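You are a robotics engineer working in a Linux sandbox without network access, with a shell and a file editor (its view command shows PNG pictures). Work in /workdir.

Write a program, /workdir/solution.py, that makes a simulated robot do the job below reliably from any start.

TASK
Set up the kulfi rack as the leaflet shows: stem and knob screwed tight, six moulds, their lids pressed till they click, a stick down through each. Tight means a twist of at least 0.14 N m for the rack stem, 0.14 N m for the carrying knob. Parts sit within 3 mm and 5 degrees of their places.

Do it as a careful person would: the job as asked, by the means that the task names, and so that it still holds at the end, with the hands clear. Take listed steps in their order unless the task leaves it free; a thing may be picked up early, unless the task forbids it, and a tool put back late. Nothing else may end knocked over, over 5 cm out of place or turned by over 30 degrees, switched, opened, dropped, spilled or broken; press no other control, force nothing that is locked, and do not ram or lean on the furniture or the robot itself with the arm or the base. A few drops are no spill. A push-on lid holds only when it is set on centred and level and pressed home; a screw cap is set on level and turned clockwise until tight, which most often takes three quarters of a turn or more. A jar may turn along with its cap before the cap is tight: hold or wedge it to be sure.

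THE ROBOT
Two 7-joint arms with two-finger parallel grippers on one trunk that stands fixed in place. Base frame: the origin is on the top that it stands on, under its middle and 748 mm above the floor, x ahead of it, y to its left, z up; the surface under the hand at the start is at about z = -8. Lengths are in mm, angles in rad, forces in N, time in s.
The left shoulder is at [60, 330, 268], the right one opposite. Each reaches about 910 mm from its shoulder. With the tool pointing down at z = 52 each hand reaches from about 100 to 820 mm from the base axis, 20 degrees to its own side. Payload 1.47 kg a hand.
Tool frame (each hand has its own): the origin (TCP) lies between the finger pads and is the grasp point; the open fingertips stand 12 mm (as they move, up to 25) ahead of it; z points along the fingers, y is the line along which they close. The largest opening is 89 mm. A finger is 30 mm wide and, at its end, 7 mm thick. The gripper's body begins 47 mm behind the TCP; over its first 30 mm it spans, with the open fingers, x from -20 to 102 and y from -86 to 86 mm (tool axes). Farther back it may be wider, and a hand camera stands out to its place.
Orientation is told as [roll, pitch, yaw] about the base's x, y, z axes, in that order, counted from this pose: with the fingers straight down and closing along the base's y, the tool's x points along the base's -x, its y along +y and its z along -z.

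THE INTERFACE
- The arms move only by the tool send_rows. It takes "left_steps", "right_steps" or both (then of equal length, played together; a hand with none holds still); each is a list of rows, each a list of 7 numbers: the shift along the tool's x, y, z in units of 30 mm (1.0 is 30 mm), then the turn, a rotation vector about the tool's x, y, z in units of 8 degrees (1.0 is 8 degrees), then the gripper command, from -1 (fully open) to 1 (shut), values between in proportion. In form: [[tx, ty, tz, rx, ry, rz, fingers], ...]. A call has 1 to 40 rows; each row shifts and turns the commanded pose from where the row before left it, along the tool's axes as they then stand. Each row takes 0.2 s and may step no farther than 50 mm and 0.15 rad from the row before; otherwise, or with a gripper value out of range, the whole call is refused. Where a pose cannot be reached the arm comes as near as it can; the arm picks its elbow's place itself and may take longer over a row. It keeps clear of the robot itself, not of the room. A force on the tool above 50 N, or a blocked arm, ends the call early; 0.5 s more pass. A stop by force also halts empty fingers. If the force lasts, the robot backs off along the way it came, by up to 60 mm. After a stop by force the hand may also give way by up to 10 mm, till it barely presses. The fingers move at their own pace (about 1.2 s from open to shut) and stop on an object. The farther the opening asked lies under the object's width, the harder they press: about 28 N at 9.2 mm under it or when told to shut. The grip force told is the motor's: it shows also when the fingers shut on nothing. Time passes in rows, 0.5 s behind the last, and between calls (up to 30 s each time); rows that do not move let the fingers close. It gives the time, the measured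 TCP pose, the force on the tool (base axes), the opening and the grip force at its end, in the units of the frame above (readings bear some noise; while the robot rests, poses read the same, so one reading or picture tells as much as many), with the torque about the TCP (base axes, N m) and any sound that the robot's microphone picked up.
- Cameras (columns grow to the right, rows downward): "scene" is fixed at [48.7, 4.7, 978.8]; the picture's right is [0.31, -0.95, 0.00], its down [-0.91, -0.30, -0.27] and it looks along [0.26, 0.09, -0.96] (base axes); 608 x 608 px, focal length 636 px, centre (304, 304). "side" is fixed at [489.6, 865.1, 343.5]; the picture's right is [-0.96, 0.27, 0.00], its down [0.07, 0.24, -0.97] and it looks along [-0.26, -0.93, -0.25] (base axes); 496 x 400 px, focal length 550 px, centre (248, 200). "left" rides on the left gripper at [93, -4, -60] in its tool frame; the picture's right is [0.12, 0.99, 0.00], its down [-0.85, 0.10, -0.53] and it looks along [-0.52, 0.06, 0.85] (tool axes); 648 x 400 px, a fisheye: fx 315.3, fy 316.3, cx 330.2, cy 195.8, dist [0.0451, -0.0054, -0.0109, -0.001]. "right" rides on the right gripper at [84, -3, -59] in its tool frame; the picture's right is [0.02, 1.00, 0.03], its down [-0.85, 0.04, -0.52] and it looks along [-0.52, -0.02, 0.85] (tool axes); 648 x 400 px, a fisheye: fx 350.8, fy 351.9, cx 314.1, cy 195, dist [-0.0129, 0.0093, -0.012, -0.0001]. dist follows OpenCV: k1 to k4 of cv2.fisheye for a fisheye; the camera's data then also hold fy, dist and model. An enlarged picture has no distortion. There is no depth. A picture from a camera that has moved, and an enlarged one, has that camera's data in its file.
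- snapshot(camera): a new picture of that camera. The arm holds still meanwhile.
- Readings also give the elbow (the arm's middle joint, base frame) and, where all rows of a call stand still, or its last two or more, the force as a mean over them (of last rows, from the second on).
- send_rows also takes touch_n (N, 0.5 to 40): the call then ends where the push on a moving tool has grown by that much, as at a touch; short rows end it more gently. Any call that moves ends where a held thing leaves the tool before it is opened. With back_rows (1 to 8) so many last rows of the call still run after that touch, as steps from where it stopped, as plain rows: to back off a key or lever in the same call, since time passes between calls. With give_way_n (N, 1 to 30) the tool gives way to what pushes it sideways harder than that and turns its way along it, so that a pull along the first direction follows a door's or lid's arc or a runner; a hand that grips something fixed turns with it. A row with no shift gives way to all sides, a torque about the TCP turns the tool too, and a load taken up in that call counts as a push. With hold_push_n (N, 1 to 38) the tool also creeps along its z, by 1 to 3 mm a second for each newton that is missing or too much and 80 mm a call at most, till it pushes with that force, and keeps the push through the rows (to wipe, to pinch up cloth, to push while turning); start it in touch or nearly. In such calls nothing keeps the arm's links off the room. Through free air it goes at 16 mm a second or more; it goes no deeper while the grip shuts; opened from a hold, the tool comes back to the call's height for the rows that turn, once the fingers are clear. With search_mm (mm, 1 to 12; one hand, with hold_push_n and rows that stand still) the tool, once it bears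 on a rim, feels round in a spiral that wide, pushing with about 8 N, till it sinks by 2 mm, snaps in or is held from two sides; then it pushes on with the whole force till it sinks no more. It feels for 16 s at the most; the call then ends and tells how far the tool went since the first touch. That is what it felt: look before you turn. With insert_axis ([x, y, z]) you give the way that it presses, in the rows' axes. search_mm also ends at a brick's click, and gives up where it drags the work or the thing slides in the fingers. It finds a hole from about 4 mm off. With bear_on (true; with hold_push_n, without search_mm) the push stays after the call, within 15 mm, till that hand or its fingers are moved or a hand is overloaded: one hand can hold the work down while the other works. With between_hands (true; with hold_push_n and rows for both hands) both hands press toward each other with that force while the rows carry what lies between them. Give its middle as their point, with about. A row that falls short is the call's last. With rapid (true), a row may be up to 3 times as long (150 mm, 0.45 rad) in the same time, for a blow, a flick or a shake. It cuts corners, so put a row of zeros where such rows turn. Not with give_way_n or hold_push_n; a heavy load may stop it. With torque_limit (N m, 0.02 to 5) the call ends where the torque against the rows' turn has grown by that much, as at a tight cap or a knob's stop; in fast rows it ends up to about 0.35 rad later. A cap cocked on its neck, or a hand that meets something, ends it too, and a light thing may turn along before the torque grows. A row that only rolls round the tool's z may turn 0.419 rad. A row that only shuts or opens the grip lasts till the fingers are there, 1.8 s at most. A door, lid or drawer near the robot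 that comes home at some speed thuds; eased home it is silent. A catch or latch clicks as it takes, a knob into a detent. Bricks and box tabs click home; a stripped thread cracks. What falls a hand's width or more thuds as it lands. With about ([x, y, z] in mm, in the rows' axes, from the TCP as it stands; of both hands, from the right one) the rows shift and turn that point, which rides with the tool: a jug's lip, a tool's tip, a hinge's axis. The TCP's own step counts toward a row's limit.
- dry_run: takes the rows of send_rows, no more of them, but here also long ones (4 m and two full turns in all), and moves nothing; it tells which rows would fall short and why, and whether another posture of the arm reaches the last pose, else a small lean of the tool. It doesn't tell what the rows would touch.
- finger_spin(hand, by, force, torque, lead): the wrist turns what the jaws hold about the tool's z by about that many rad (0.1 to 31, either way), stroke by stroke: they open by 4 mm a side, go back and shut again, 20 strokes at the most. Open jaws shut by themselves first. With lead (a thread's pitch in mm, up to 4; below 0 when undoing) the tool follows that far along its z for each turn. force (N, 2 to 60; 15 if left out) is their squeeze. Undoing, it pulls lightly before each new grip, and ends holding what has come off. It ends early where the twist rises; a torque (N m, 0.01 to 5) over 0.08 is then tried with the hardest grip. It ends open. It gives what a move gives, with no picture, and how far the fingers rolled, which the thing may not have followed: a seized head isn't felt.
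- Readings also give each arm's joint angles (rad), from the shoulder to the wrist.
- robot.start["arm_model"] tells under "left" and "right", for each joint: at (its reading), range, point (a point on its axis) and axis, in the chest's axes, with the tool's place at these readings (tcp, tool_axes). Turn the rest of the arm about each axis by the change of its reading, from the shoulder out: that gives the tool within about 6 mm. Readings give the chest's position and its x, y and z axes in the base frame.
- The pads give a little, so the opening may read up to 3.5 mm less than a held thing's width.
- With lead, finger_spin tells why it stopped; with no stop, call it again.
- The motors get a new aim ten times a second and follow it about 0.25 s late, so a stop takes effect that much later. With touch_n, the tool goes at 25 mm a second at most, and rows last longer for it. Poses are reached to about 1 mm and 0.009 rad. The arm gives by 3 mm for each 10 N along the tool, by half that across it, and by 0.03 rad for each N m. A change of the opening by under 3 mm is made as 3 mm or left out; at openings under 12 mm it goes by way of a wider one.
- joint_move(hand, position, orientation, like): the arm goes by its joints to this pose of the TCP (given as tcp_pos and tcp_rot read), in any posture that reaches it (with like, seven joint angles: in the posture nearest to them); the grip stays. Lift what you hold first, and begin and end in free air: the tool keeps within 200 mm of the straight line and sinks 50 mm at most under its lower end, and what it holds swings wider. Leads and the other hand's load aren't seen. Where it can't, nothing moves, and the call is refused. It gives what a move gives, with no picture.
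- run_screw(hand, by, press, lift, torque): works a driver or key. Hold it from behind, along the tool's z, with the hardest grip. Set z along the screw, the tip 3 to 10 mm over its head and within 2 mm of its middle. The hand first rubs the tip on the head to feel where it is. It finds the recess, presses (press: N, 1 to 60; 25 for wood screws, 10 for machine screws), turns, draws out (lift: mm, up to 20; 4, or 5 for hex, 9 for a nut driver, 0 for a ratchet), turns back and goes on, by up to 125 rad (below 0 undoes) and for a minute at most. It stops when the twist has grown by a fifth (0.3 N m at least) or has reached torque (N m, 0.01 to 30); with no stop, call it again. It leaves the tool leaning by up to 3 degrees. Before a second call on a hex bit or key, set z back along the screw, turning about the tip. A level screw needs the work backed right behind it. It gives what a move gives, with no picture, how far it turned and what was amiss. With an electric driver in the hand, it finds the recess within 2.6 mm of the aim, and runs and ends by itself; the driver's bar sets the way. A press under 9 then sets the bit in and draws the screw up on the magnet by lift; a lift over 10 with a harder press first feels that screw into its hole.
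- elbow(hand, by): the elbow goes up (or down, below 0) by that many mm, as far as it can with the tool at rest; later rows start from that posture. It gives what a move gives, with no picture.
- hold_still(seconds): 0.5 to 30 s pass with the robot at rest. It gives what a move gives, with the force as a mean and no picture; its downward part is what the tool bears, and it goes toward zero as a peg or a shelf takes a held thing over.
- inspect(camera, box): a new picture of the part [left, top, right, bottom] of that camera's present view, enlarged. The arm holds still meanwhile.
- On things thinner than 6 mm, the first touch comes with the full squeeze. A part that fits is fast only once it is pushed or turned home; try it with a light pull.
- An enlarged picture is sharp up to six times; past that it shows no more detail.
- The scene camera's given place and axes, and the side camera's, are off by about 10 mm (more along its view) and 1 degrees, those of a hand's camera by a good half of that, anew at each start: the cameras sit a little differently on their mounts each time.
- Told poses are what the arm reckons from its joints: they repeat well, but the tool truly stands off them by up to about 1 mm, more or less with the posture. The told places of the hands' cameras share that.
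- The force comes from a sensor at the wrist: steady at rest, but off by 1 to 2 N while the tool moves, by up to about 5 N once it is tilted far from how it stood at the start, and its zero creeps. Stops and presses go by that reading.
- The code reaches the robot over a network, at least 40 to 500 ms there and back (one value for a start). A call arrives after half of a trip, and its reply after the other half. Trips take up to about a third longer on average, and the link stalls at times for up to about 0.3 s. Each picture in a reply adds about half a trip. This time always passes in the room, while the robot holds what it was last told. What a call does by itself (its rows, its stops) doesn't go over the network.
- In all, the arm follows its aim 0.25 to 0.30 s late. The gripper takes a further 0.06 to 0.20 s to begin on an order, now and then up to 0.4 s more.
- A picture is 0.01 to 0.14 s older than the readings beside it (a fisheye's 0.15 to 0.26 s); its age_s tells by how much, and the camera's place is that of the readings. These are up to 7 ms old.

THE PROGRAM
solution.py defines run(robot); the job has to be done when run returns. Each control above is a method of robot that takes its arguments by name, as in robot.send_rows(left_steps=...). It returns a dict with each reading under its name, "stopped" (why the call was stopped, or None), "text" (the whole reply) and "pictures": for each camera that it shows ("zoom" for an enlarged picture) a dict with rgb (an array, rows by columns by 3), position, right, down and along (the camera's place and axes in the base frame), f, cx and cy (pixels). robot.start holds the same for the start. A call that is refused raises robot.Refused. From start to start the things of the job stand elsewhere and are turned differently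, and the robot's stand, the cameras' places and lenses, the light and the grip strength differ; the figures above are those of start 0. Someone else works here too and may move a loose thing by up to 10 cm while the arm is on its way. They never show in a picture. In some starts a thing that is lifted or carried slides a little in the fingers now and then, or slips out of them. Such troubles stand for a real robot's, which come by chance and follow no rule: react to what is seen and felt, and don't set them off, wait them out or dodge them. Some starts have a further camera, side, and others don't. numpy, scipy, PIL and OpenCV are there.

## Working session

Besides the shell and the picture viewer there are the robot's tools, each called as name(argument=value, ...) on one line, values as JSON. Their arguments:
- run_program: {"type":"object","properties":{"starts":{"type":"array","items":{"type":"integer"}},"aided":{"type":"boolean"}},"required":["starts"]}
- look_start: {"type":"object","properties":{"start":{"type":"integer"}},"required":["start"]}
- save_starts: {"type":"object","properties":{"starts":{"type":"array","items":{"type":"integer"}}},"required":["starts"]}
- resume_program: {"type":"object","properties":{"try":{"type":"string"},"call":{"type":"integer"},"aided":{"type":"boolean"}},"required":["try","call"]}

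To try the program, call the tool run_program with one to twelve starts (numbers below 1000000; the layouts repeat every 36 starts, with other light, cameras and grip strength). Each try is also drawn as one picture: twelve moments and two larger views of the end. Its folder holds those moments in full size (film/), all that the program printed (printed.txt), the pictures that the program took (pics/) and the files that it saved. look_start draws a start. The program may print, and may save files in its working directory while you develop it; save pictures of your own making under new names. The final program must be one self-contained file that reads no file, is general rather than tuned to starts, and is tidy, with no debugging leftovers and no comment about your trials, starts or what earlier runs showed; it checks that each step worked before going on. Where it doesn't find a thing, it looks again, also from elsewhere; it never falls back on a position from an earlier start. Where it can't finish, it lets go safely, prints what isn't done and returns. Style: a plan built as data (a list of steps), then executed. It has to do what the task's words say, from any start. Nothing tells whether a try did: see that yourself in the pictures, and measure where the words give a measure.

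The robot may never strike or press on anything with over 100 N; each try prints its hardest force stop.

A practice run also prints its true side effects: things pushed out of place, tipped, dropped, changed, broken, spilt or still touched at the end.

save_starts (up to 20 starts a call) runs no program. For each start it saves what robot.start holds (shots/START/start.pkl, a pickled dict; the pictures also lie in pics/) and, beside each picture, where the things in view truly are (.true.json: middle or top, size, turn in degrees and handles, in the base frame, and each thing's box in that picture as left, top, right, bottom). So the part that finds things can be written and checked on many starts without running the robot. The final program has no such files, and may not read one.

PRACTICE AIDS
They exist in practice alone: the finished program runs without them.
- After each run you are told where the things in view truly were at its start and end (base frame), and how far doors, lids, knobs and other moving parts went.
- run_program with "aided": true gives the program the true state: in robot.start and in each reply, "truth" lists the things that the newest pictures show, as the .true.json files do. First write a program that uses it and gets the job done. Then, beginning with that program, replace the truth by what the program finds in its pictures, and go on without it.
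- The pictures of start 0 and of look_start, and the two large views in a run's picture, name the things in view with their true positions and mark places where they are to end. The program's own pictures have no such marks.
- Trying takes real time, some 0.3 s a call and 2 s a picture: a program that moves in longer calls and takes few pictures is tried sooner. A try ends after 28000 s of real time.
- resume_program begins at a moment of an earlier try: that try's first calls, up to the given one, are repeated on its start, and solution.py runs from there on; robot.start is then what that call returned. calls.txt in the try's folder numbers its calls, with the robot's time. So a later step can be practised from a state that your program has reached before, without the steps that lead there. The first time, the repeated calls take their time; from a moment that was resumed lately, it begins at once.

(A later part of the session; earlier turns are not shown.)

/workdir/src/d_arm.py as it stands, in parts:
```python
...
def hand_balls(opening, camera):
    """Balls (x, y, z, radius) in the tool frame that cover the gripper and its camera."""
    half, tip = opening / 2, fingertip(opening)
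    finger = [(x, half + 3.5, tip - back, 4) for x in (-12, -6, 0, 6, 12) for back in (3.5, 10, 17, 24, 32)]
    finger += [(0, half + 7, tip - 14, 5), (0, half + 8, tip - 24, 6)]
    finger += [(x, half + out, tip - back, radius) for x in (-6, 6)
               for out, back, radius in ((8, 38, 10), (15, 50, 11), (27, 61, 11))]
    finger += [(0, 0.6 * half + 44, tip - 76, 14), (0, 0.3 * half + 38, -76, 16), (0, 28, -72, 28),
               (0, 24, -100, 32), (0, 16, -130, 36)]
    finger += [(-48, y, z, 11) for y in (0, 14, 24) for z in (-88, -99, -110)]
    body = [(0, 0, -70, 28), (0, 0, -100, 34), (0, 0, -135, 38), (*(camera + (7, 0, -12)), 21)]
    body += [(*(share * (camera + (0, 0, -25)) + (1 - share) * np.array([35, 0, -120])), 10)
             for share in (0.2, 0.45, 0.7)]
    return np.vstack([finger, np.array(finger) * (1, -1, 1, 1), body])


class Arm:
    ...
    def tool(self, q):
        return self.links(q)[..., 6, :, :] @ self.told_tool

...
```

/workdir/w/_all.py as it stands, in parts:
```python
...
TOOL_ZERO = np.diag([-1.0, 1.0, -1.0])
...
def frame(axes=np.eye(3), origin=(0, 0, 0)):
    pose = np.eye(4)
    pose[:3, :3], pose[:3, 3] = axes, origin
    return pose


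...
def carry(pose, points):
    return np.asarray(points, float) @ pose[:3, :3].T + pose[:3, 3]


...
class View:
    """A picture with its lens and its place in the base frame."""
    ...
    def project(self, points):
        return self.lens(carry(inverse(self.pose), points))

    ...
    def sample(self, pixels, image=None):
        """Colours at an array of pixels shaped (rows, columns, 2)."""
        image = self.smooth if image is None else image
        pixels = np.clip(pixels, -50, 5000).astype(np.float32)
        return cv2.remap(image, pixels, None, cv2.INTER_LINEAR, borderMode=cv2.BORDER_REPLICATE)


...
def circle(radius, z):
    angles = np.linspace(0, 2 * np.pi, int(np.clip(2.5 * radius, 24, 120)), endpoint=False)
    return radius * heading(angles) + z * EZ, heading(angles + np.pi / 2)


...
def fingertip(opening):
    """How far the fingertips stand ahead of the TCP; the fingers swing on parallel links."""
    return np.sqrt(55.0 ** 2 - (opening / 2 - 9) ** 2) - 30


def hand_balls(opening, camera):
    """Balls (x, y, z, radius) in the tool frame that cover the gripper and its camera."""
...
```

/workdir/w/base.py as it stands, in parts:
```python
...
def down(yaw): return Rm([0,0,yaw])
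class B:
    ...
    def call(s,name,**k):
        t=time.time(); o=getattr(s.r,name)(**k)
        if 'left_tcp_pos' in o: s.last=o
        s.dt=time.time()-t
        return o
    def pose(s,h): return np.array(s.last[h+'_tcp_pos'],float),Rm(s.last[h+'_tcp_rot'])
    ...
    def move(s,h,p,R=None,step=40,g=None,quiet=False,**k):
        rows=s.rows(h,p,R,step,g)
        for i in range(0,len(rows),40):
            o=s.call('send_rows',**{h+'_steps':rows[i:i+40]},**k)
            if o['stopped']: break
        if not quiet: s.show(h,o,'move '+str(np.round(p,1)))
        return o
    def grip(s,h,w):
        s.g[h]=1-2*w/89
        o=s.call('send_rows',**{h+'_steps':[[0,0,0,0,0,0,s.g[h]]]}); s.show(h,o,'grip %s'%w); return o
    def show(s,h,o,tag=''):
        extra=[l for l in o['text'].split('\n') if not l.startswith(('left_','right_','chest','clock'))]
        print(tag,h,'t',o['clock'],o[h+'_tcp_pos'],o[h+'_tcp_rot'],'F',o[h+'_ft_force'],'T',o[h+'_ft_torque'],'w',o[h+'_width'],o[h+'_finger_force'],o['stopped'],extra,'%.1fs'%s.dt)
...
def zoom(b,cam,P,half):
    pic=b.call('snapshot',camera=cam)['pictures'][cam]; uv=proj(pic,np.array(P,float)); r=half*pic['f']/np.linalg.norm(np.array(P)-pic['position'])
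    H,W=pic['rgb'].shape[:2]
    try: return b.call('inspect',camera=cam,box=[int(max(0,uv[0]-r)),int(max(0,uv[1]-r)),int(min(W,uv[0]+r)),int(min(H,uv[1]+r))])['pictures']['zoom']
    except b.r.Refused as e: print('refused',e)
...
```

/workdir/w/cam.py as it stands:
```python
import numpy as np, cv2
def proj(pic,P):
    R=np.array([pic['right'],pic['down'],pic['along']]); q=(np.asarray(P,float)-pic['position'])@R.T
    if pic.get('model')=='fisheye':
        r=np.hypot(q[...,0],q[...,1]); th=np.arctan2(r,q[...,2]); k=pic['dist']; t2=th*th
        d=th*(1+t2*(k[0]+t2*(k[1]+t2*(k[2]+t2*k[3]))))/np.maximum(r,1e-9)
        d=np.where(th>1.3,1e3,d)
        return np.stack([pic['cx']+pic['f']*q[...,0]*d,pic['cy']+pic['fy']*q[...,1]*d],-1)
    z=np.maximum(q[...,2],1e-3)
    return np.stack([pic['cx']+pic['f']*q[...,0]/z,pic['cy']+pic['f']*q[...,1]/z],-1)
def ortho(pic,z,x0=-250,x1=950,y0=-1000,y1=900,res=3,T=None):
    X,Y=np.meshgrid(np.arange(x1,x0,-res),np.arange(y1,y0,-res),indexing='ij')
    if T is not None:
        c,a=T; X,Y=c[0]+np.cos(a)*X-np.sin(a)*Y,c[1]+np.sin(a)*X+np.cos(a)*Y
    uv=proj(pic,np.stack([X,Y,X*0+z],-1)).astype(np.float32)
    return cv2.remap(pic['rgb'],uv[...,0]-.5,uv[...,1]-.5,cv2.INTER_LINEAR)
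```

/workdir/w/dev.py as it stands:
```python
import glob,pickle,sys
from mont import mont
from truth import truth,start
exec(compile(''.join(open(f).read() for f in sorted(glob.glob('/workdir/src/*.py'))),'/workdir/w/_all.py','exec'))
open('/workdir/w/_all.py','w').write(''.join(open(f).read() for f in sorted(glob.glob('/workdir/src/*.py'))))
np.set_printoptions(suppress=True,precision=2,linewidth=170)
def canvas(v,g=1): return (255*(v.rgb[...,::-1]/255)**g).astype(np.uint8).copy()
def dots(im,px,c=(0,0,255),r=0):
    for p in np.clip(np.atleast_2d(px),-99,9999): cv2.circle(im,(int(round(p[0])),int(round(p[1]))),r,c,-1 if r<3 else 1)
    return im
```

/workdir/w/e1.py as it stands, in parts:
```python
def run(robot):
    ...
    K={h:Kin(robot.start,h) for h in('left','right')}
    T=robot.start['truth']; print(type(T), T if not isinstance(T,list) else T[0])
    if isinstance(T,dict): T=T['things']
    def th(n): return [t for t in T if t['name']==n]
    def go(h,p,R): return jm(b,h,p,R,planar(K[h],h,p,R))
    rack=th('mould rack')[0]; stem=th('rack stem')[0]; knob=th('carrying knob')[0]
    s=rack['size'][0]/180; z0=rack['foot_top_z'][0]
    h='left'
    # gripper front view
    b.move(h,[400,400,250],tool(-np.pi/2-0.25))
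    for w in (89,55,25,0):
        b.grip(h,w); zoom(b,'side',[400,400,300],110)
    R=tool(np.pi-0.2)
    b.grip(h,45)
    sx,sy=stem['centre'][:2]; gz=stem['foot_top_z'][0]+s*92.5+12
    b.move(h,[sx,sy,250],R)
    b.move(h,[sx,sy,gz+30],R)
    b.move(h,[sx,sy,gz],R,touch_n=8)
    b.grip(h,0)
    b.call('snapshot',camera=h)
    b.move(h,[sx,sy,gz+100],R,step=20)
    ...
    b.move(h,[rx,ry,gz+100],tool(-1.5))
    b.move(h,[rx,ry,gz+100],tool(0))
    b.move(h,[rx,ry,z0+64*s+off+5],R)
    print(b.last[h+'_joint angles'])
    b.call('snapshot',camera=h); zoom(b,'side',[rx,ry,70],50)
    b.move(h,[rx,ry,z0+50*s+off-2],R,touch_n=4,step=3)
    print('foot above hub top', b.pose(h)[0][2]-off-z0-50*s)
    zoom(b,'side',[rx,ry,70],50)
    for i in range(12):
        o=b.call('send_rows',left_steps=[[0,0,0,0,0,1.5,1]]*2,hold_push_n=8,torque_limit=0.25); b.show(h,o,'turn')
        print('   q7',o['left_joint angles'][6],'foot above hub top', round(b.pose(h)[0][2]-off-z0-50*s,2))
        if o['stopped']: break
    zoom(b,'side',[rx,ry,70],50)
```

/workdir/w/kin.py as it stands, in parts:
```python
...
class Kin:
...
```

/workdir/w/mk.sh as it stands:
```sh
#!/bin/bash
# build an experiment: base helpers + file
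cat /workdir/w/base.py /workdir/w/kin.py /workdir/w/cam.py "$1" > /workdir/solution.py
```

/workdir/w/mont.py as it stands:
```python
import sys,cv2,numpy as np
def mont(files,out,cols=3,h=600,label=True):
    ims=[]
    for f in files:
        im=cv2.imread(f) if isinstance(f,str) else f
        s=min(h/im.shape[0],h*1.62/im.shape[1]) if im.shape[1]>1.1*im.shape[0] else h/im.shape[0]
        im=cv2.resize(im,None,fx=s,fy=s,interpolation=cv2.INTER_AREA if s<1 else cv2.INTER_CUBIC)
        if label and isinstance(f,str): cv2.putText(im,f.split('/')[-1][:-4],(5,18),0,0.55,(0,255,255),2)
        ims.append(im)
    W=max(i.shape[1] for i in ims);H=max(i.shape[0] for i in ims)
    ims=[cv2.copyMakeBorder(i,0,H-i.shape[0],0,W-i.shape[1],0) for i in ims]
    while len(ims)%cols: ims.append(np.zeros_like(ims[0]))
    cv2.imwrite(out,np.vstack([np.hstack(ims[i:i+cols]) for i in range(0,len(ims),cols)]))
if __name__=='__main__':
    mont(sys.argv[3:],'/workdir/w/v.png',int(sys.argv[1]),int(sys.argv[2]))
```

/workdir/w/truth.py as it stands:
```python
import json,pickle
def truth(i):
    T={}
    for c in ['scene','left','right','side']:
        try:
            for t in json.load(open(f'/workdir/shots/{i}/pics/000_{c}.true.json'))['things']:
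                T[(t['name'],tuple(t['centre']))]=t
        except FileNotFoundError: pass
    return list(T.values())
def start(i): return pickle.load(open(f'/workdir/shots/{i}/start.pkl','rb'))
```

```bash
cd /workdir; cut -c1-330 runs/008_start0/printed.txt | head -16; ls runs/008_start0/pics; cd runs/008_start0/pics; python /workdir/w/mont.py 4 420 $(ls *zoom.png | head -4)
```

```text
<class 'list'> {'name': 'mould rack', 'centre': [256.0, 92.0, 30.0], 'size': [174.0, 174.0, 62.0], 'yaw': -109.0, 'tilt': 0, 'foot_top_z': [-1.0, 61.0]}
move [400 400 250] left t 2.6 [400.3, 399.3, 249.6] [0.0, -0.002, 1.323] F [0.0, 0.0, -0.2] T [0.02, 0.0, 0.0] w 89.0 0.0 None ["left joints allow a turn about the tool's z of: [2.094, -5.061]"] 2.3s
grip 89 left t 3.4 [400.6, 399.2, 249.7] [0.002, -0.004, 1.319] F [0.0, -0.1, -0.1] T [0.02, -0.01, 0.0] w 89.0 0.0 None ["left joints allow a turn about the tool's z of: [2.094, -5.061]"] 0.6s
grip 55 left t 5.0 [400.6, 399.2, 249.7] [0.002, -0.004, 1.319] F [0.0, -0.2, 0.0] T [0.03, 0.0, 0.0] w 54.7 0.0 None ["left joints allow a turn about the tool's z of: [2.094, -5.061]"] 1.1s
grip 25 left t 6.5 [400.6, 399.2, 249.6] [0.002, -0.004, 1.319] F [-0.1, -0.1, -0.2] T [0.02, -0.01, 0.0] w 25.0 0.1 None ["left joints allow a turn about the tool's z of: [2.094, -5.061]"] 1.1s
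grip 0 left t 8.1 [400.6, 399.2, 249.6] [0.002, -0.004, 1.319] F [0.1, -0.2, -0.1] T [0.04, 0.01, 0.0] w 0.0 23.0 None ["left joints allow a turn about the tool's z of: [2.094, -5.061]"] 1.1s
grip 45 left t 9.7 [400.6, 399.1, 249.5] [0.002, -0.004, 1.319] F [0.1, -0.2, 0.1] T [0.03, 0.01, 0.0] w 45.1 0.2 None ["left joints allow a turn about the tool's z of: [2.094, -5.061]"] 1.0s
move [429. -53. 250.] left t 12.5 [427.4, 12.2, 252.0] [-0.016, 0.016, 0.016] F [3.7, 3.0, -1.2] T [-0.36, 0.42, -0.01] w 45.1 0.0 None ['left hand out of reach, approached as far as the arm can: row 11 (row 11: the arm would meet the other arm; short by 26.0 mm and 0.087 rad)', "left joints allow a turn about the tool's z of: [
move [429.  -53.  134.4] left t 13.2 [427.5, 12.2, 251.9] [-0.016, 0.014, 0.016] F [3.8, 3.1, -1.2] T [-0.36, 0.43, -0.01] w 45.1 0.1 None ['left hand out of reach, approached as far as the arm can: row 1 (row 1: the arm would meet the other arm; short by 34.0 mm and 0.052 rad)', "left joints allow a turn about the tool's z of: 
move [429.  -53.  104.4] left t 14.0 [427.4, 12.2, 251.9] [-0.016, 0.014, 0.016] F [3.8, 3.1, -1.3] T [-0.35, 0.44, -0.01] w 45.1 0.0 None ['left hand out of reach, approached as far as the arm can: row 1 (row 1: the arm would meet the other arm; short by 32.0 mm and 0.035 rad)', "left joints allow a turn about the tool's z of: 
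grip 0 left t 15.4 [427.2, 12.6, 252.3] [-0.012, 0.014, 0.016] F [4.4, 3.1, -1.3] T [-0.36, 0.5, 0.0] w 0.0 21.5 None ["left joints allow a turn about the tool's z of: [1.047, -0.524]"] 1.1s
move [429.  -53.  204.4] left t 16.3 [427.2, 12.7, 252.2] [-0.012, 0.014, 0.016] F [4.5, 3.1, -1.2] T [-0.37, 0.52, 0.0] w 0.0 22.1 None ['left hand out of reach, approached as far as the arm can: row 1 (row 1: the arm would meet the other arm; short by 16.0 mm and 0.035 rad)', "left joints allow a turn about the tool's z of: [1
move [256.   92.  204.4] left t 17.1 [424.4, 14.3, 251.4] [-0.012, 0.019, 0.052] F [6.4, 2.6, -0.6] T [-0.32, 0.77, 0.06] w 0.0 21.7 None ['left hand out of reach, approached as far as the arm can: row 1 (row 1: the arm would meet the other arm; short by 12.0 mm and 0.105 rad)', "left joints allow a turn about the tool's z of: [
move [256.   92.  204.4] left t 17.8 [423.9, 14.5, 251.6] [-0.016, 0.023, 0.065] F [6.0, 2.0, -1.1] T [-0.23, 0.72, 0.07] w 0.0 21.8 None ['left hand out of reach, approached as far as the arm can: row 1 (row 1: the arm would meet the other arm; short by 8.0 mm and 0.122 rad)', "left joints allow a turn about the tool's z of: [0
move [256.   92.  167.3] left t 18.6 [423.9, 14.5, 251.6] [-0.016, 0.023, 0.065] F [6.2, 2.1, -1.0] T [-0.24, 0.74, 0.07] w 0.0 21.7 None ['left hand out of reach, approached as far as the arm can: row 1 (row 1: the arm would meet the other arm; short by 16.0 mm and 0.14 rad)', "left joints allow a turn about the tool's z of: [0
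[2.442, -0.34, -1.588, 1.925, -0.333, 1.23, -2.11]
000_left.json
000_left.png
000_right.json
000_right.png
000_scene.json
000_scene.png
000_side.json
000_side.png
003_side.json
003_side.png
004_zoom.json
004_zoom.png
006_side.json
006_side.png
008_zoom.json
008_zoom.png
010_side.json
010_side.png
011_zoom.json
011_zoom.png
013_side.json
013_side.png
014_zoom.json
014_zoom.png
021_left.json
021_left.png
027_left.json
027_left.png
028_side.json
028_side.png
029_zoom.json
029_zoom.png
032_side.json
032_side.png
033_zoom.json
033_zoom.png
037_side.json
037_side.png
038_zoom.json
038_zoom.png
```

View /workdir/w/v.png

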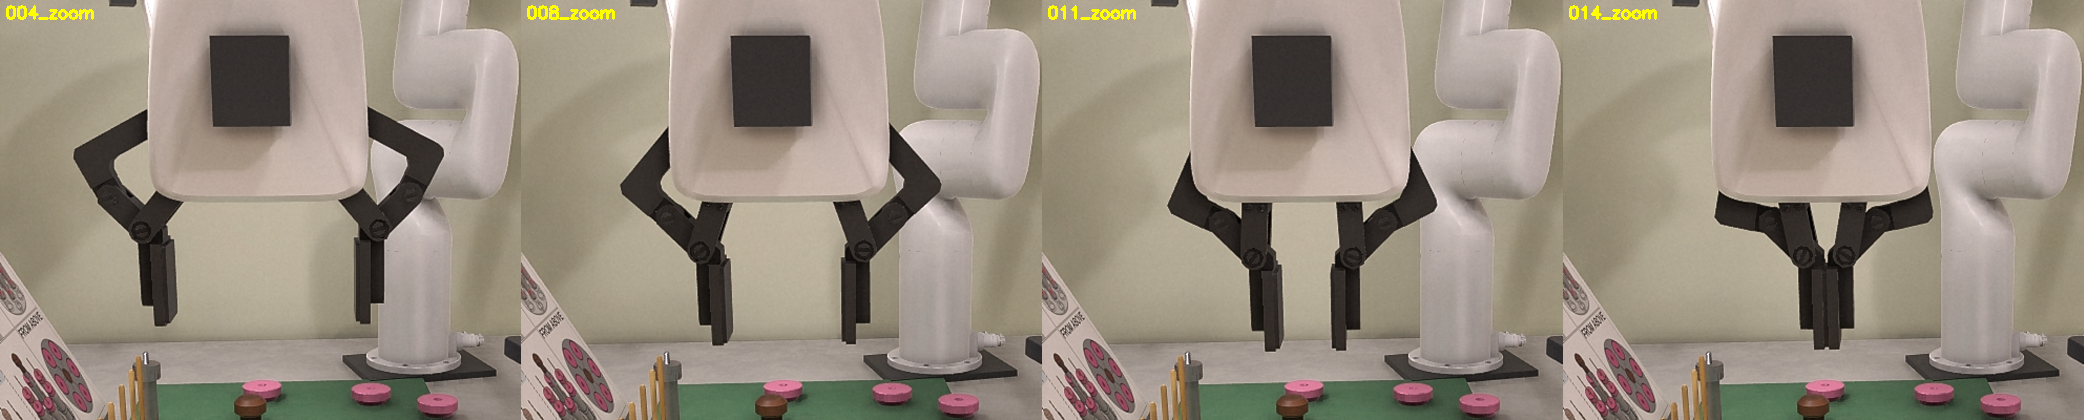

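```bash
cd /workdir/w; cat >> dev.py <<'EOF'
import json
def loadpic(f):
    p=json.load(open(f[:-4]+'.json')); p['rgb']=cv2.imread(f)[...,::-1].copy(); return p
EOF
cat runs 2>/dev/null; cat ../runs/008_start0/pics/004_zoom.json; cat > t.py <<'EOF'
from dev import *
ims=[]
for n,w in (('004',89),('008',55),('011',25),('014',0)):
    p=loadpic(f'../runs/008_start0/pics/{n}_zoom.png'); v=View(p)
    T=frame(Rotation.from_euler('xyz',[0.002,-0.004,1.319]).as_matrix()@TOOL_ZERO,[400.6,399.2,249.7])
    # resample in the tool's y-z plane
    Y,Z=np.meshgrid(np.arange(-110,110,1/3),np.arange(-140,50,1/3))
    im=v.sample(v.project(carry(T,np.stack([Y*0,Y,Z],-1))),v.rgb)[...,::-1].astype(np.uint8).copy()
    ims.append(im)
d=ims[3].sum(2)<230; r,c=np.nonzero(d[430:530,280:380]); oy,oz=(c.mean()+280)/3-110,(r.max()+430)/3-140-fingertip(0); print(oy,oz)
for im,w in zip(ims,(89,55,25,0)):
    for x,y,z,r in hand_balls(w,np.array([93,-4,-60.])):
        if x<50: cv2.circle(im,(int((y+oy+110)*3),int((z+oz+140)*3)),int(r*3),(0,255,255) if x>-30 else (0,0,255),1)
mont(ims,'v.png',2,570)
EOF
python t.py
```

```text
{"position": [489.6, 865.1, 343.5], "right": [-0.9627, 0.2707, 0.0], "down": [0.0689, 0.2449, -0.9671], "along": [-0.2618, -0.931, -0.2544], "f": 935.3, "cx": 328.0, "cy": 340.4, "age_s": 0.103}0.7203616352201152 2.0746934683311977
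```

View /workdir/w/v.png

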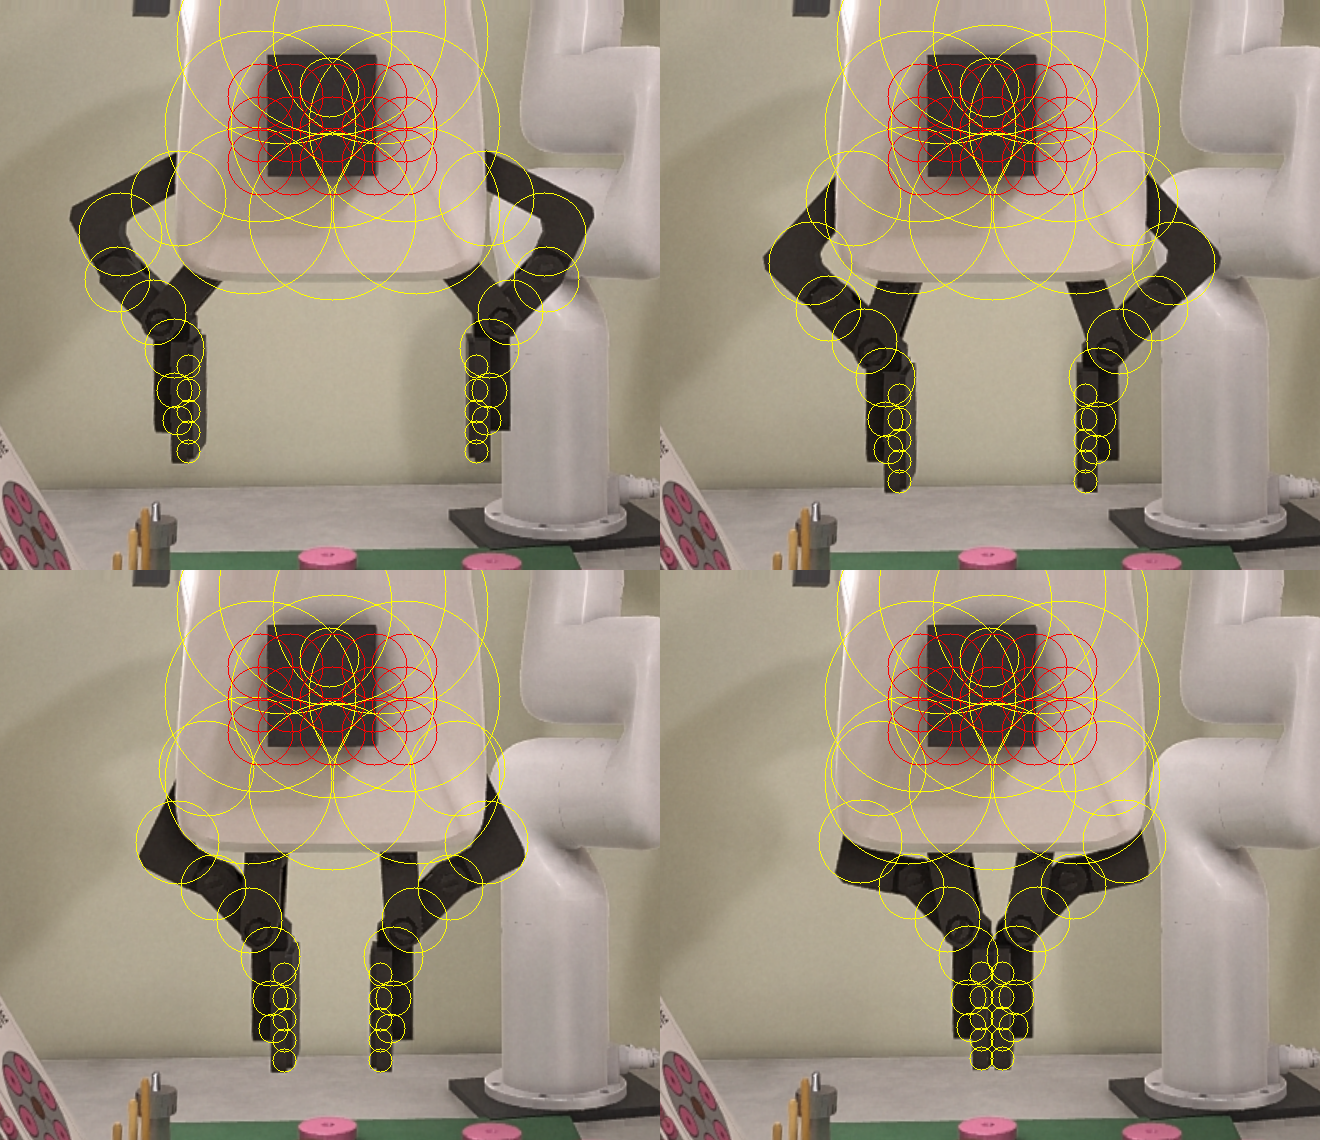

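```bash
cd /workdir; python - <<'EOF'
s=open('src/d_arm.py').read()
a=s.index('    finger += [(0, half + 7'); b=s.index('    body = [(0, 0, -70')
s=s[:a]+'''    finger += [(x, half + 10, tip - back, 5) for x in (-4, 4) for back in (14, 22, 30)]
    finger += [(x, half + out, tip - back, radius) for x in (-6, 6)
               for out, back, radius in ((7, 38, 9), (14, 49, 11), (27, 61, 11))]
    finger += [(0, 0.6 * half + 45, tip - 70 - 0.2 * half, 16), (0, 0.3 * half + 42, -74 - 0.4 * half, 14),
               (0, 28, -72, 28), (0, 24, -100, 32), (0, 16, -130, 36), (-13, 38, -58, 14), (13, 38, -58, 14)]
    finger += [(-50, 7, z, 12) for z in (-88, -99, -110)]
'''+s[b:]
open('src/d_arm.py','w').write(s)
s=open('w/e1.py').read()
a=s.index('    # gripper front'); b=s.index('    R=tool(np.pi-0.2)')
s=s[:a]+"    b.move('right',[400,-380,330],down(0))\n"+s[b:]
open('w/e1.py','w').write(s)
s=open('w/base.py').read()
s=s.replace("if not l.startswith(('left_','right_','chest','clock'))]","if not l.startswith(('left_','right_','chest','clock')) and 'joints allow' not in l and l!=o['stopped']]")
open('w/base.py','w').write(s)
EOF
w/mk.sh w/e1.py
```

```text
(no output)
```

run_program(starts=[0], aided=true)

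```text
start 0: the program ran to its end; ended at 36 s after 31 calls; force stops 0; side effects: kulfi stem is still touched; picture: runs/009_start0/film.png
truly, at the start (base frame, mm): mould rack middle [256.0, 92.0, 30.0], turned -109.0 degrees; kulfi mould middle [273.0, 395.0, 38.0], turned 24.0 degrees; bamboo stick middle [440.0, 28.0, 66.0], turned 77.0 degrees; kulfi mould middle [265.0, 333.0, 38.0], turned -154.0 degrees; bamboo stick middle [449.0, 71.0, 66.0], turned 82.0 degrees; kulfi mould middle [244.0, 213.0, 38.0], turned -78.0 degrees; bamboo stick middle [459.0, 115.0, 66.0], turned 77.0 degrees; kulfi mould middle [219.0, 406.0, 38.0], turned 56.0 degrees; bamboo stick middle [469.0, 158.0, 66.0], turned 77.0 degrees; kulfi mould middle [400.0, 150.0, 38.0], turned -122.0 degrees; bamboo stick middle [478.0, 197.0, 66.0], turned 93.0 degrees; kulfi mould middle [331.0, 284.0, 38.0], turned 139.0 degrees; bamboo stick middle [489.0, 245.0, 66.0], turned 57.0 degrees; rack stem middle [429.0, -53.0, 57.0], turned -110.0 degrees; carrying knob middle [315.0, -137.0, 15.0], turned -131.0 degrees; mould lid middle [74.0, 94.0, 0.0], turned 167.0 degrees
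truly, at the end (base frame, mm): mould rack middle [257.0, 92.0, 30.0], turned -109.0 degrees; kulfi mould middle [273.0, 395.0, 38.0], turned 24.0 degrees; bamboo stick middle [440.0, 28.0, 66.0], turned 77.0 degrees; kulfi mould middle [265.0, 333.0, 38.0], turned -154.0 degrees; bamboo stick middle [449.0, 71.0, 66.0], turned 82.0 degrees; kulfi mould middle [244.0, 213.0, 38.0], turned -78.0 degrees; bamboo stick middle [459.0, 115.0, 66.0], turned 77.0 degrees; kulfi mould middle [219.0, 406.0, 38.0], turned 56.0 degrees; bamboo stick middle [469.0, 158.0, 66.0], turned 77.0 degrees; kulfi mould middle [400.0, 150.0, 38.0], turned -122.0 degrees; bamboo stick middle [478.0, 197.0, 66.0], turned 93.0 degrees; kulfi mould middle [331.0, 284.0, 38.0], turned 139.0 degrees; bamboo stick middle [489.0, 245.0, 66.0], turned 57.0 degrees; rack stem middle [257.0, 92.0, 104.0], turned -121.0 degrees; carrying knob middle [315.0, -138.0, 15.0], turned -131.0 degrees; mould lid middle [74.0, 94.0, 0.0], turned 167.0 degrees
91.6, 151.6] [-0.002, -0.004, -2.478] F [-2.9, 2.6, 7.7] T [0.07, -0.01, 0.03] w 25.0 27.9 None ['the right forearm leant on something, up to 9 N', 'stops so far: 1'] 4.1s
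   q7 1.655 foot above hub top 2.85
turn left t 26.4 [256.5, 91.6, 151.5] [-0.002, -0.004, -2.892] F [-2.8, 2.8, 7.5] T [0.06, 0.03, 0.02] w 25.0 27.6 None ['the right forearm leant on something, up to 8 N', 'stops so far: 1'] 3.9s
   q7 1.269 foot above hub top 2.75
turn left t 27.4 [256.6, 91.7, 151.4] [0.0, -0.003, 2.969] F [-1.9, 1.7, 5.5] T [0.06, 0.05, 0.02] w 25.0 28.0 None ['the right forearm leant on something, up to 12 N', 'stops so far: 1'] 3.6s
   q7 0.876 foot above hub top 2.65
turn left t 28.4 [256.7, 91.8, 151.4] [0.002, -0.003, 2.552] F [-2.9, 2.4, 7.7] T [0.07, 0.03, 0.03] w 25.0 28.3 None ['the right forearm leant on something, up to 12 N', 'stops so far: 1'] 3.5s
   q7 0.49 foot above hub top 2.65
turn left t 29.4 [256.7, 91.9, 151.3] [0.004, 0.002, 2.129] F [-1.1, 1.4, 5.2] T [0.19, 0.04, 0.03] w 25.0 27.8 None ['the right forearm leant on something, up to 10 N', 'stops so far: 1'] 3.6s
   q7 0.101 foot above hub top 2.55
turn left t 30.4 [256.9, 91.8, 151.3] [0.004, 0.0, 1.712] F [-2.6, 2.5, 7.8] T [0.05, -0.01, 0.02] w 25.0 27.6 None ['the right forearm leant on something, up to 11 N', 'stops so far: 1'] 3.5s
   q7 -0.283 foot above hub top 2.55
turn left t 31.4 [256.8, 91.6, 151.0] [0.003, 0.002, 1.297] F [-1.5, 1.6, 5.3] T [0.06, 0.04, 0.02] w 25.0 28.2 None ['the right forearm leant on something, up to 9 N', 'stops so far: 1'] 3.4s
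   q7 -0.661 foot above hub top 2.25
turn left t 32.3 [257.0, 91.6, 150.9] [0.002, 0.002, 0.878] F [-1.3, 1.4, 5.7] T [0.1, -0.04, 0.03] w 25.0 28.0 None ['the right forearm leant on something, up to 12 N', 'stops so far: 1'] 3.3s
   q7 -1.038 foot above hub top 2.15
turn left t 33.3 [256.8, 91.4, 150.9] [0.0, 0.0, 0.461] F [1.0, 0.7, 6.1] T [0.15, 0.03, 0.02] w 25.0 27.6 None ['the right forearm leant on something, up to 14 N', 'stops so far: 1'] 3.4s
   q7 -1.41 foot above hub top 2.15
turn left t 34.3 [257.0, 91.3, 150.8] [0.0, 0.0, 0.038] F [-0.9, 0.3, 6.5] T [0.15, 0.05, 0.03] w 25.0 27.8 None ['the right forearm leant on something, up to 13 N', 'stops so far: 1'] 3.6s
   q7 -1.787 foot above hub top 2.05
turn left t 35.3 [256.9, 91.2, 150.8] [0.0, 0.0, -0.379] F [0.4, 0.7, 6.7] T [0.11, -0.01, 0.01] w 25.0 27.8 None ['the right forearm leant on something, up to 10 N', 'stops so far: 1'] 4.0s
   q7 -2.154 foot above hub top 2.05
```

```bash
cd /workdir; cut -c1-260 runs/009_start0/printed.txt | head -16; python - <<'EOF'
s=open('w/e1.py').read()
s=s.replace("b.move('right',[400,-380,330],down(0))","go('right',[380,-330,330],tool(2.0))")
a=s.index('    for i in range(12)')
s=s[:a]+'''    for i in range(4):
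        o=b.call('finger_spin',hand=h,by=12,force=15,torque=0.2,lead=1.0); b.show(h,o,'spin')
        print('   q7',o['left_joint angles'][6],'foot above hub top', round(b.pose(h)[0][2]-off-z0-50*s,2)); print([k for k in o if not k.startswith(('left','right'))])
    zoom(b,'side',[rx,ry,70],50)
'''
open('w/e1.py','w').write(s)
EOF
w/mk.sh w/e1.py
```

```text
<class 'list'> {'name': 'mould rack', 'centre': [256.0, 92.0, 30.0], 'size': [174.0, 174.0, 62.0], 'yaw': -109.0, 'tilt': 0, 'foot_top_z': [-1.0, 61.0]}
move [ 400 -380  330] right t 2.0 [395.1, -282.0, 332.2] [0.002, 0.002, 0.005] F [0.0, -0.1, -0.2] T [0.01, 0.01, -0.01] w 89.0 0.0 stopped in row 7 (right hand): the arm was blocked; the commanded pose is now the measured one ['the right forearm leant on some
grip 45 left t 3.6 [477.0, 240.7, 245.6] [0.002, -0.002, 0.0] F [-0.1, -0.1, 0.1] T [0.03, -0.02, 0.0] w 45.1 0.1 None ['the right forearm leant on something, up to 7 N', 'stops so far: 1'] 1.3s
move [429. -53. 250.] left t 5.8 [428.9, -53.3, 250.2] [0.003, 0.0, -0.201] F [-0.1, 0.3, -0.3] T [-0.03, -0.04, -0.01] w 45.1 0.1 None ['the right forearm leant on something, up to 17 N', 'stops so far: 1'] 1.8s
move [429.  -53.  134.4] left t 6.9 [428.0, -53.8, 134.3] [-0.002, -0.003, -0.201] F [0.2, 0.0, 0.1] T [0.01, 0.03, 0.0] w 45.1 0.1 None ['the right forearm leant on something, up to 20 N', 'stops so far: 1'] 1.3s
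move [429.  -53.  104.4] left t 8.7 [429.4, -52.7, 105.2] [-0.007, 0.003, -0.199] F [0.1, -0.2, 0.0] T [0.03, 0.01, 0.0] w 45.1 0.1 None ['the right forearm leant on something, up to 9 N', 'stops so far: 1'] 1.5s
grip 0 left t 10.1 [429.4, -52.8, 105.1] [-0.007, 0.003, -0.199] F [0.0, -0.2, 0.0] T [0.06, -0.01, 0.0] w 25.0 28.3 None ['the right forearm leant on something, up to 5 N', 'stops so far: 1'] 2.9s
move [429.  -53.  204.4] left t 11.8 [429.2, -53.6, 204.3] [0.003, 0.002, -0.199] F [0.2, 0.0, -0.8] T [-0.01, 0.02, 0.0] w 25.0 28.0 None ['the right forearm leant on something, up to 8 N', 'stops so far: 1'] 2.9s
move [256.   92.  204.4] left t 15.2 [255.8, 92.2, 204.7] [-0.004, -0.002, 1.641] F [0.2, -0.1, -0.7] T [0.03, 0.02, 0.0] w 25.0 27.4 None ['the right forearm leant on something, up to 10 N', 'stops so far: 1'] 4.1s
move [256.   92.  204.4] left t 18.0 [255.9, 92.3, 204.2] [-0.003, 0.0, 3.14] F [0.1, -0.1, -1.0] T [0.03, 0.01, 0.0] w 25.0 27.7 None ['the right forearm leant on something, up to 6 N', 'stops so far: 1'] 3.2s
move [256.   92.  167.3] left t 20.8 [255.6, 91.8, 167.2] [-0.003, -0.004, -1.644] F [-0.1, -0.1, -0.7] T [0.02, -0.02, 0.0] w 25.0 28.2 None ['the right forearm leant on something, up to 7 N', 'stops so far: 1'] 3.6s
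[1.014, -0.49, -0.131, 2.683, -0.07, 0.948, 2.436]
move [256.   92.  146.8] left t 23.2 [256.4, 91.7, 151.7] [0.0, -0.002, -1.643] F [0.3, -0.2, 0.4] T [-0.01, -0.07, 0.02] w 25.0 28.4 stopped in row 7 (left hand): the force on the tool changed by as much as was asked; the commanded pose now lies on the row's 
foot above hub top 2.9499999999999815
turn left t 24.4 [256.5, 91.6, 151.6] [-0.002, -0.002, -2.055] F [-2.4, 2.6, 7.3] T [0.06, 0.04, 0.03] w 25.0 27.8 None ['the right forearm leant on something, up to 8 N', 'stops so far: 1'] 3.8s
   q7 2.051 foot above hub top 2.85
```

run_program(starts=[0], aided=true)

```text
start 0: the program ran to its end; ended at 219 s after 23 calls; force stops 0; side effects: the hand isn't clear of kulfi stem; picture: runs/010_start0/film.png
truly, at the start (base frame, mm): mould rack middle [256.0, 92.0, 30.0], turned -109.0 degrees; kulfi mould middle [273.0, 395.0, 38.0], turned 24.0 degrees; bamboo stick middle [440.0, 28.0, 66.0], turned 77.0 degrees; kulfi mould middle [265.0, 333.0, 38.0], turned -154.0 degrees; bamboo stick middle [449.0, 71.0, 66.0], turned 82.0 degrees; kulfi mould middle [244.0, 213.0, 38.0], turned -78.0 degrees; bamboo stick middle [459.0, 115.0, 66.0], turned 77.0 degrees; kulfi mould middle [219.0, 406.0, 38.0], turned 56.0 degrees; bamboo stick middle [469.0, 158.0, 66.0], turned 77.0 degrees; kulfi mould middle [400.0, 150.0, 38.0], turned -122.0 degrees; bamboo stick middle [478.0, 197.0, 66.0], turned 93.0 degrees; kulfi mould middle [331.0, 284.0, 38.0], turned 139.0 degrees; bamboo stick middle [489.0, 245.0, 66.0], turned 57.0 degrees; rack stem middle [429.0, -53.0, 57.0], turned -110.0 degrees; carrying knob middle [315.0, -137.0, 15.0], turned -131.0 degrees; mould lid middle [74.0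, 94.0, 0.0], turned 167.0 degrees
truly, at the end (base frame, mm): mould rack middle [261.0, 91.0, 30.0], turned 33.0 degrees; kulfi mould middle [273.0, 395.0, 38.0], turned 24.0 degrees; bamboo stick middle [440.0, 28.0, 66.0], turned 77.0 degrees; kulfi mould middle [265.0, 333.0, 38.0], turned -154.0 degrees; bamboo stick middle [449.0, 71.0, 66.0], turned 82.0 degrees; kulfi mould middle [244.0, 213.0, 38.0], turned -78.0 degrees; bamboo stick middle [459.0, 115.0, 66.0], turned 77.0 degrees; kulfi mould middle [219.0, 406.0, 38.0], turned 56.0 degrees; bamboo stick middle [469.0, 158.0, 66.0], turned 77.0 degrees; kulfi mould middle [400.0, 150.0, 38.0], turned -122.0 degrees; bamboo stick middle [481.0, 197.0, 66.0], turned 92.0 degrees; kulfi mould middle [331.0, 284.0, 38.0], turned 139.0 degrees; bamboo stick middle [489.0, 245.0, 66.0], turned 57.0 degrees; rack stem middle [261.0, 91.0, 102.0], turned 143.0 degrees; carrying knob middle [315.0, -137.0, 15.0], turned -131.0 degrees; mould lid middle [74.0, 94.0, 0.0], turned 167.0 degrees
, -0.02, 0.0] w 45.1 0.1 None [] 1.9s
grip 0 left t 12.0 [429.0, -53.2, 104.2] [0.009, -0.002, -0.199] F [0.1, 0.2, 0.1] T [0.02, -0.01, 0.0] w 25.0 27.8 None [] 3.8s
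move [429.  -53.  204.4] left t 13.9 [429.5, -52.3, 204.6] [-0.004, 0.003, -0.199] F [0.0, -0.1, -0.8] T [0.02, 0.0, -0.01] w 25.0 27.5 None [] 4.0s
move [256.   92.  204.4] left t 17.3 [256.5, 92.7, 204.6] [0.0, 0.0, 1.639] F [0.0, -0.2, -0.7] T [0.03, 0.0, 0.0] w 25.0 27.8 None [] 4.2s
move [256.   92.  204.4] left t 20.1 [255.9, 91.2, 204.0] [0.0, 0.002, -3.142] F [0.0, 0.0, -1.1] T [0.0, 0.0, 0.0] w 25.0 27.4 None [] 3.8s
move [256.   92.  167.3] left t 22.9 [255.6, 92.0, 168.1] [-0.002, 0.002, -1.639] F [0.0, -0.1, -0.7] T [0.02, 0.0, 0.0] w 25.0 28.0 None [] 3.7s
[1.019, -0.492, -0.133, 2.679, -0.077, 0.955, 2.449]
move [256.   92.  146.8] left t 25.4 [256.3, 91.8, 150.7] [0.002, 0.004, -1.642] F [0.3, 0.0, 0.1] T [0.04, -0.15, -0.01] w 25.0 28.3 stopped in row 8 (left hand): the force on the tool changed by as much as was asked; the commanded pose now lies on the row's line, as far along as the tool got [] 6.1s
foot above hub top 1.9499999999999815
spin left t 66.0 [257.4, 91.2, 149.6] [0.012, 0.012, 2.065] F [-0.1, -0.2, 0.0] T [0.04, -0.02, 0.0] w 37.8 0.1 None ['fingers rolled: 12.008', 'strokes: 5'] 110.3s
   q7 -0.188 foot above hub top 0.85
['stopped', 'text', 'clock', 'chest position', 'chest axes', 'fingers rolled', 'strokes', 'truth', 'pictures']
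spin left t 119.6 [258.2, 91.6, 150.1] [-0.009, 0.012, -0.52] F [-0.3, 0.0, 0.1] T [0.0, -0.04, 0.0] w 37.8 0.0 None ['fingers rolled: 12.008', 'strokes: 7'] 161.0s
   q7 -2.658 foot above hub top 1.35
['stopped', 'text', 'clock', 'chest position', 'chest axes', 'fingers rolled', 'strokes', 'truth', 'pictures']
spin left t 148.7 [259.5, 90.9, 149.6] [0.009, 0.007, 1.128] F [-0.4, -0.2, -0.1] T [0.03, -0.05, 0.0] w 37.8 0.1 the twist at the wrist rose to the torque asked for ['fingers rolled: 2.548', 'strokes: 3', 'stopped: the twist at the wrist rose to the torque asked for'] 86.2s
   q7 -0.976 foot above hub top 0.85
['stopped', 'text', 'clock', 'chest position', 'chest axes', 'fingers rolled', 'strokes', 'truth', 'pictures']
spin left t 218.4 [261.5, 91.0, 149.2] [0.014, 0.002, 0.778] F [-0.2, 0.1, 0.1] T [-0.01, -0.03, 0.0] w 37.8 0.0 None ['fingers rolled: 9.756', 'strokes: 8'] 184.3s
   q7 -1.428 foot above hub top 0.45
['stopped', 'text', 'clock', 'chest position', 'chest axes', 'fingers rolled', 'strokes', 'truth', 'pictures']
```

```bash
cd /workdir; cat runs/010_start0/calls.txt | cut -c1-150; cat > w/e2.py <<'EOF'
def run(robot):
    b=B(robot)
    K={h:Kin(robot.start,h) for h in('left','right')} if 'arm_model' in robot.start else None
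    print('arm_model' in robot.start, list(robot.start['pictures']))
    h='left'
    def tr(*names):
        T=b.call('snapshot',camera='side')['truth']
        for t in T:
            if t['name'] in names: print('    ',t)
        return T
    def roll(a,step,g,**k):
        n=int(np.ceil(abs(a)/step))
        o=b.call('send_rows',left_steps=[[0,0,0,0,0,a/n/np.radians(8),g]]*n,**k); b.show(h,o,'roll %.2f'%a); return o
    for i in range(5):
        q7=b.last['left_joint angles'][6]
        o=roll(q7+2.7,0.41,1,hold_push_n=10,torque_limit=0.08)
        tr('mould rack','rack stem')
        if o['stopped']: break
        b.grip(h,36)
        roll(-5.4,0.41,b.g[h])
        b.grip(h,0)
    for i in range(8):
        o=roll(0.1,0.05,1,hold_push_n=15)
        tr('mould rack','rack stem')
        if abs(o['left_ft_torque'][2])>0.45: break
EOF
w/mk.sh w/e2.py
```

```text
1 2.4 s joint_move
2 3.9 s send_rows
3 6.9 s send_rows
4 8.1 s send_rows
5 10.7 s send_rows
6 12.0 s send_rows
7 12.1 s snapshot
8 13.9 s send_rows
9 17.3 s send_rows
10 20.1 s send_rows
11 22.9 s send_rows
12 22.9 s snapshot
13 23.0 s snapshot
14 23.1 s inspect
15 25.4 s send_rows
16 25.4 s snapshot
17 25.5 s inspect
18 66.0 s finger_spin
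19 119.6 s finger_spin
20 148.7 s finger_spin
21 218.4 s finger_spin
22 218.4 s snapshot
23 218.5 s inspect
```

resume_program(try="010_start0", call=15, aided=true)

```text
start 0: the program ran to its end; ended at 81 s after 38 calls; force stops 0; side effects: kulfi stem is still touched; picture: runs/011_start0/film.png
truly, at the start (base frame, mm): mould rack middle [256.0, 92.0, 30.0], turned -109.0 degrees; kulfi mould middle [273.0, 395.0, 38.0], turned 24.0 degrees; bamboo stick middle [440.0, 28.0, 66.0], turned 77.0 degrees; kulfi mould middle [265.0, 333.0, 38.0], turned -154.0 degrees; bamboo stick middle [449.0, 71.0, 66.0], turned 82.0 degrees; kulfi mould middle [244.0, 213.0, 38.0], turned -78.0 degrees; bamboo stick middle [459.0, 115.0, 66.0], turned 77.0 degrees; kulfi mould middle [219.0, 406.0, 38.0], turned 56.0 degrees; bamboo stick middle [469.0, 158.0, 66.0], turned 77.0 degrees; kulfi mould middle [400.0, 150.0, 38.0], turned -122.0 degrees; bamboo stick middle [478.0, 197.0, 66.0], turned 93.0 degrees; kulfi mould middle [331.0, 284.0, 38.0], turned 139.0 degrees; bamboo stick middle [489.0, 245.0, 66.0], turned 57.0 degrees; rack stem middle [429.0, -53.0, 57.0], turned -110.0 degrees; carrying knob middle [315.0, -137.0, 15.0], turned -131.0 degrees; mould lid middle [74.0, 94.0, 0.0], turned 167.0 degrees
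truly, at the end (base frame, mm): mould rack middle [259.0, 89.0, 30.0], turned -103.0 degrees; kulfi mould middle [273.0, 395.0, 38.0], turned 24.0 degrees; bamboo stick middle [440.0, 28.0, 66.0], turned 77.0 degrees; kulfi mould middle [265.0, 333.0, 38.0], turned -154.0 degrees; bamboo stick middle [449.0, 71.0, 66.0], turned 82.0 degrees; kulfi mould middle [244.0, 213.0, 38.0], turned -78.0 degrees; bamboo stick middle [460.0, 115.0, 66.0], turned 77.0 degrees; kulfi mould middle [219.0, 406.0, 38.0], turned 56.0 degrees; bamboo stick middle [469.0, 158.0, 66.0], turned 77.0 degrees; kulfi mould middle [400.0, 150.0, 38.0], turned -122.0 degrees; bamboo stick middle [478.0, 197.0, 66.0], turned 92.0 degrees; kulfi mould middle [331.0, 284.0, 38.0], turned 139.0 degrees; bamboo stick middle [489.0, 245.0, 66.0], turned 57.0 degrees; rack stem middle [259.0, 89.0, 102.0], turned 7.0 degrees; carrying knob middle [316.0, -138.0, 15.0], turned -131.0 degrees; mould lid middle [74.0, 94.0, 0.0], turned 167.0 degrees
.0]}
roll 0.10 left t 75.0 [259.6, 89.8, 128.1] [0.008, -0.009, -1.908] F [-3.2, 1.1, 15.5] T [-0.02, 0.08, 0.24] w 24.0 28.1 None [] 4.1s
     {'name': 'mould rack', 'centre': [259.0, 89.0, 30.0], 'size': [174.0, 174.0, 62.0], 'yaw': -103.0, 'tilt': 0, 'foot_top_z': [-1.0, 61.0]}
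     {'name': 'rack stem', 'centre': [259.0, 89.0, 102.0], 'size': [25.0, 25.0, 108.0], 'yaw': 8.0, 'tilt': 0, 'foot_top_z': [48.0, 156.0]}
roll 0.10 left t 76.1 [259.7, 89.8, 127.2] [0.011, -0.007, -2.002] F [-2.5, 1.0, 15.0] T [-0.02, 0.1, 0.31] w 24.3 27.9 None [] 3.9s
     {'name': 'mould rack', 'centre': [259.0, 89.0, 30.0], 'size': [174.0, 174.0, 62.0], 'yaw': -103.0, 'tilt': 0, 'foot_top_z': [-1.0, 61.0]}
     {'name': 'rack stem', 'centre': [259.0, 89.0, 102.0], 'size': [25.0, 25.0, 108.0], 'yaw': 7.0, 'tilt': 0, 'foot_top_z': [48.0, 156.0]}
roll 0.10 left t 77.2 [259.8, 89.8, 126.6] [0.009, -0.005, -2.106] F [-2.9, -0.1, 13.2] T [0.02, 0.05, 0.21] w 24.3 27.5 None [] 3.6s
     {'name': 'mould rack', 'centre': [259.0, 89.0, 30.0], 'size': [174.0, 174.0, 62.0], 'yaw': -103.0, 'tilt': 0, 'foot_top_z': [-1.0, 61.0]}
     {'name': 'rack stem', 'centre': [259.0, 89.0, 102.0], 'size': [25.0, 25.0, 108.0], 'yaw': 7.0, 'tilt': 0, 'foot_top_z': [48.0, 156.0]}
roll 0.10 left t 78.3 [259.9, 89.5, 125.7] [0.01, -0.007, -2.208] F [-0.5, 2.2, 14.9] T [0.03, 0.02, 0.19] w 24.3 27.0 None [] 3.8s
     {'name': 'mould rack', 'centre': [259.0, 89.0, 30.0], 'size': [174.0, 174.0, 62.0], 'yaw': -103.0, 'tilt': 0, 'foot_top_z': [-1.0, 61.0]}
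     {'name': 'rack stem', 'centre': [259.0, 89.0, 102.0], 'size': [25.0, 25.0, 108.0], 'yaw': 7.0, 'tilt': 0, 'foot_top_z': [48.0, 156.0]}
roll 0.10 left t 79.4 [260.0, 89.7, 124.8] [0.012, -0.004, -2.304] F [-2.8, 0.6, 13.6] T [0.02, 0.04, 0.29] w 24.3 28.0 None [] 3.5s
     {'name': 'mould rack', 'centre': [259.0, 89.0, 30.0], 'size': [174.0, 174.0, 62.0], 'yaw': -103.0, 'tilt': 0, 'foot_top_z': [-1.0, 61.0]}
     {'name': 'rack stem', 'centre': [259.0, 89.0, 102.0], 'size': [25.0, 25.0, 108.0], 'yaw': 7.0, 'tilt': 0, 'foot_top_z': [48.0, 156.0]}
roll 0.10 left t 80.7 [259.9, 89.5, 123.6] [0.016, -0.002, -2.405] F [0.3, 1.9, 13.8] T [0.0, 0.02, 0.18] w 25.3 27.2 None [] 4.6s
     {'name': 'mould rack', 'centre': [259.0, 89.0, 30.0], 'size': [174.0, 174.0, 62.0], 'yaw': -103.0, 'tilt': 0, 'foot_top_z': [-1.0, 61.0]}
     {'name': 'rack stem', 'centre': [259.0, 89.0, 102.0], 'size': [25.0, 25.0, 108.0], 'yaw': 7.0, 'tilt': 0, 'foot_top_z': [48.0, 156.0]}
```

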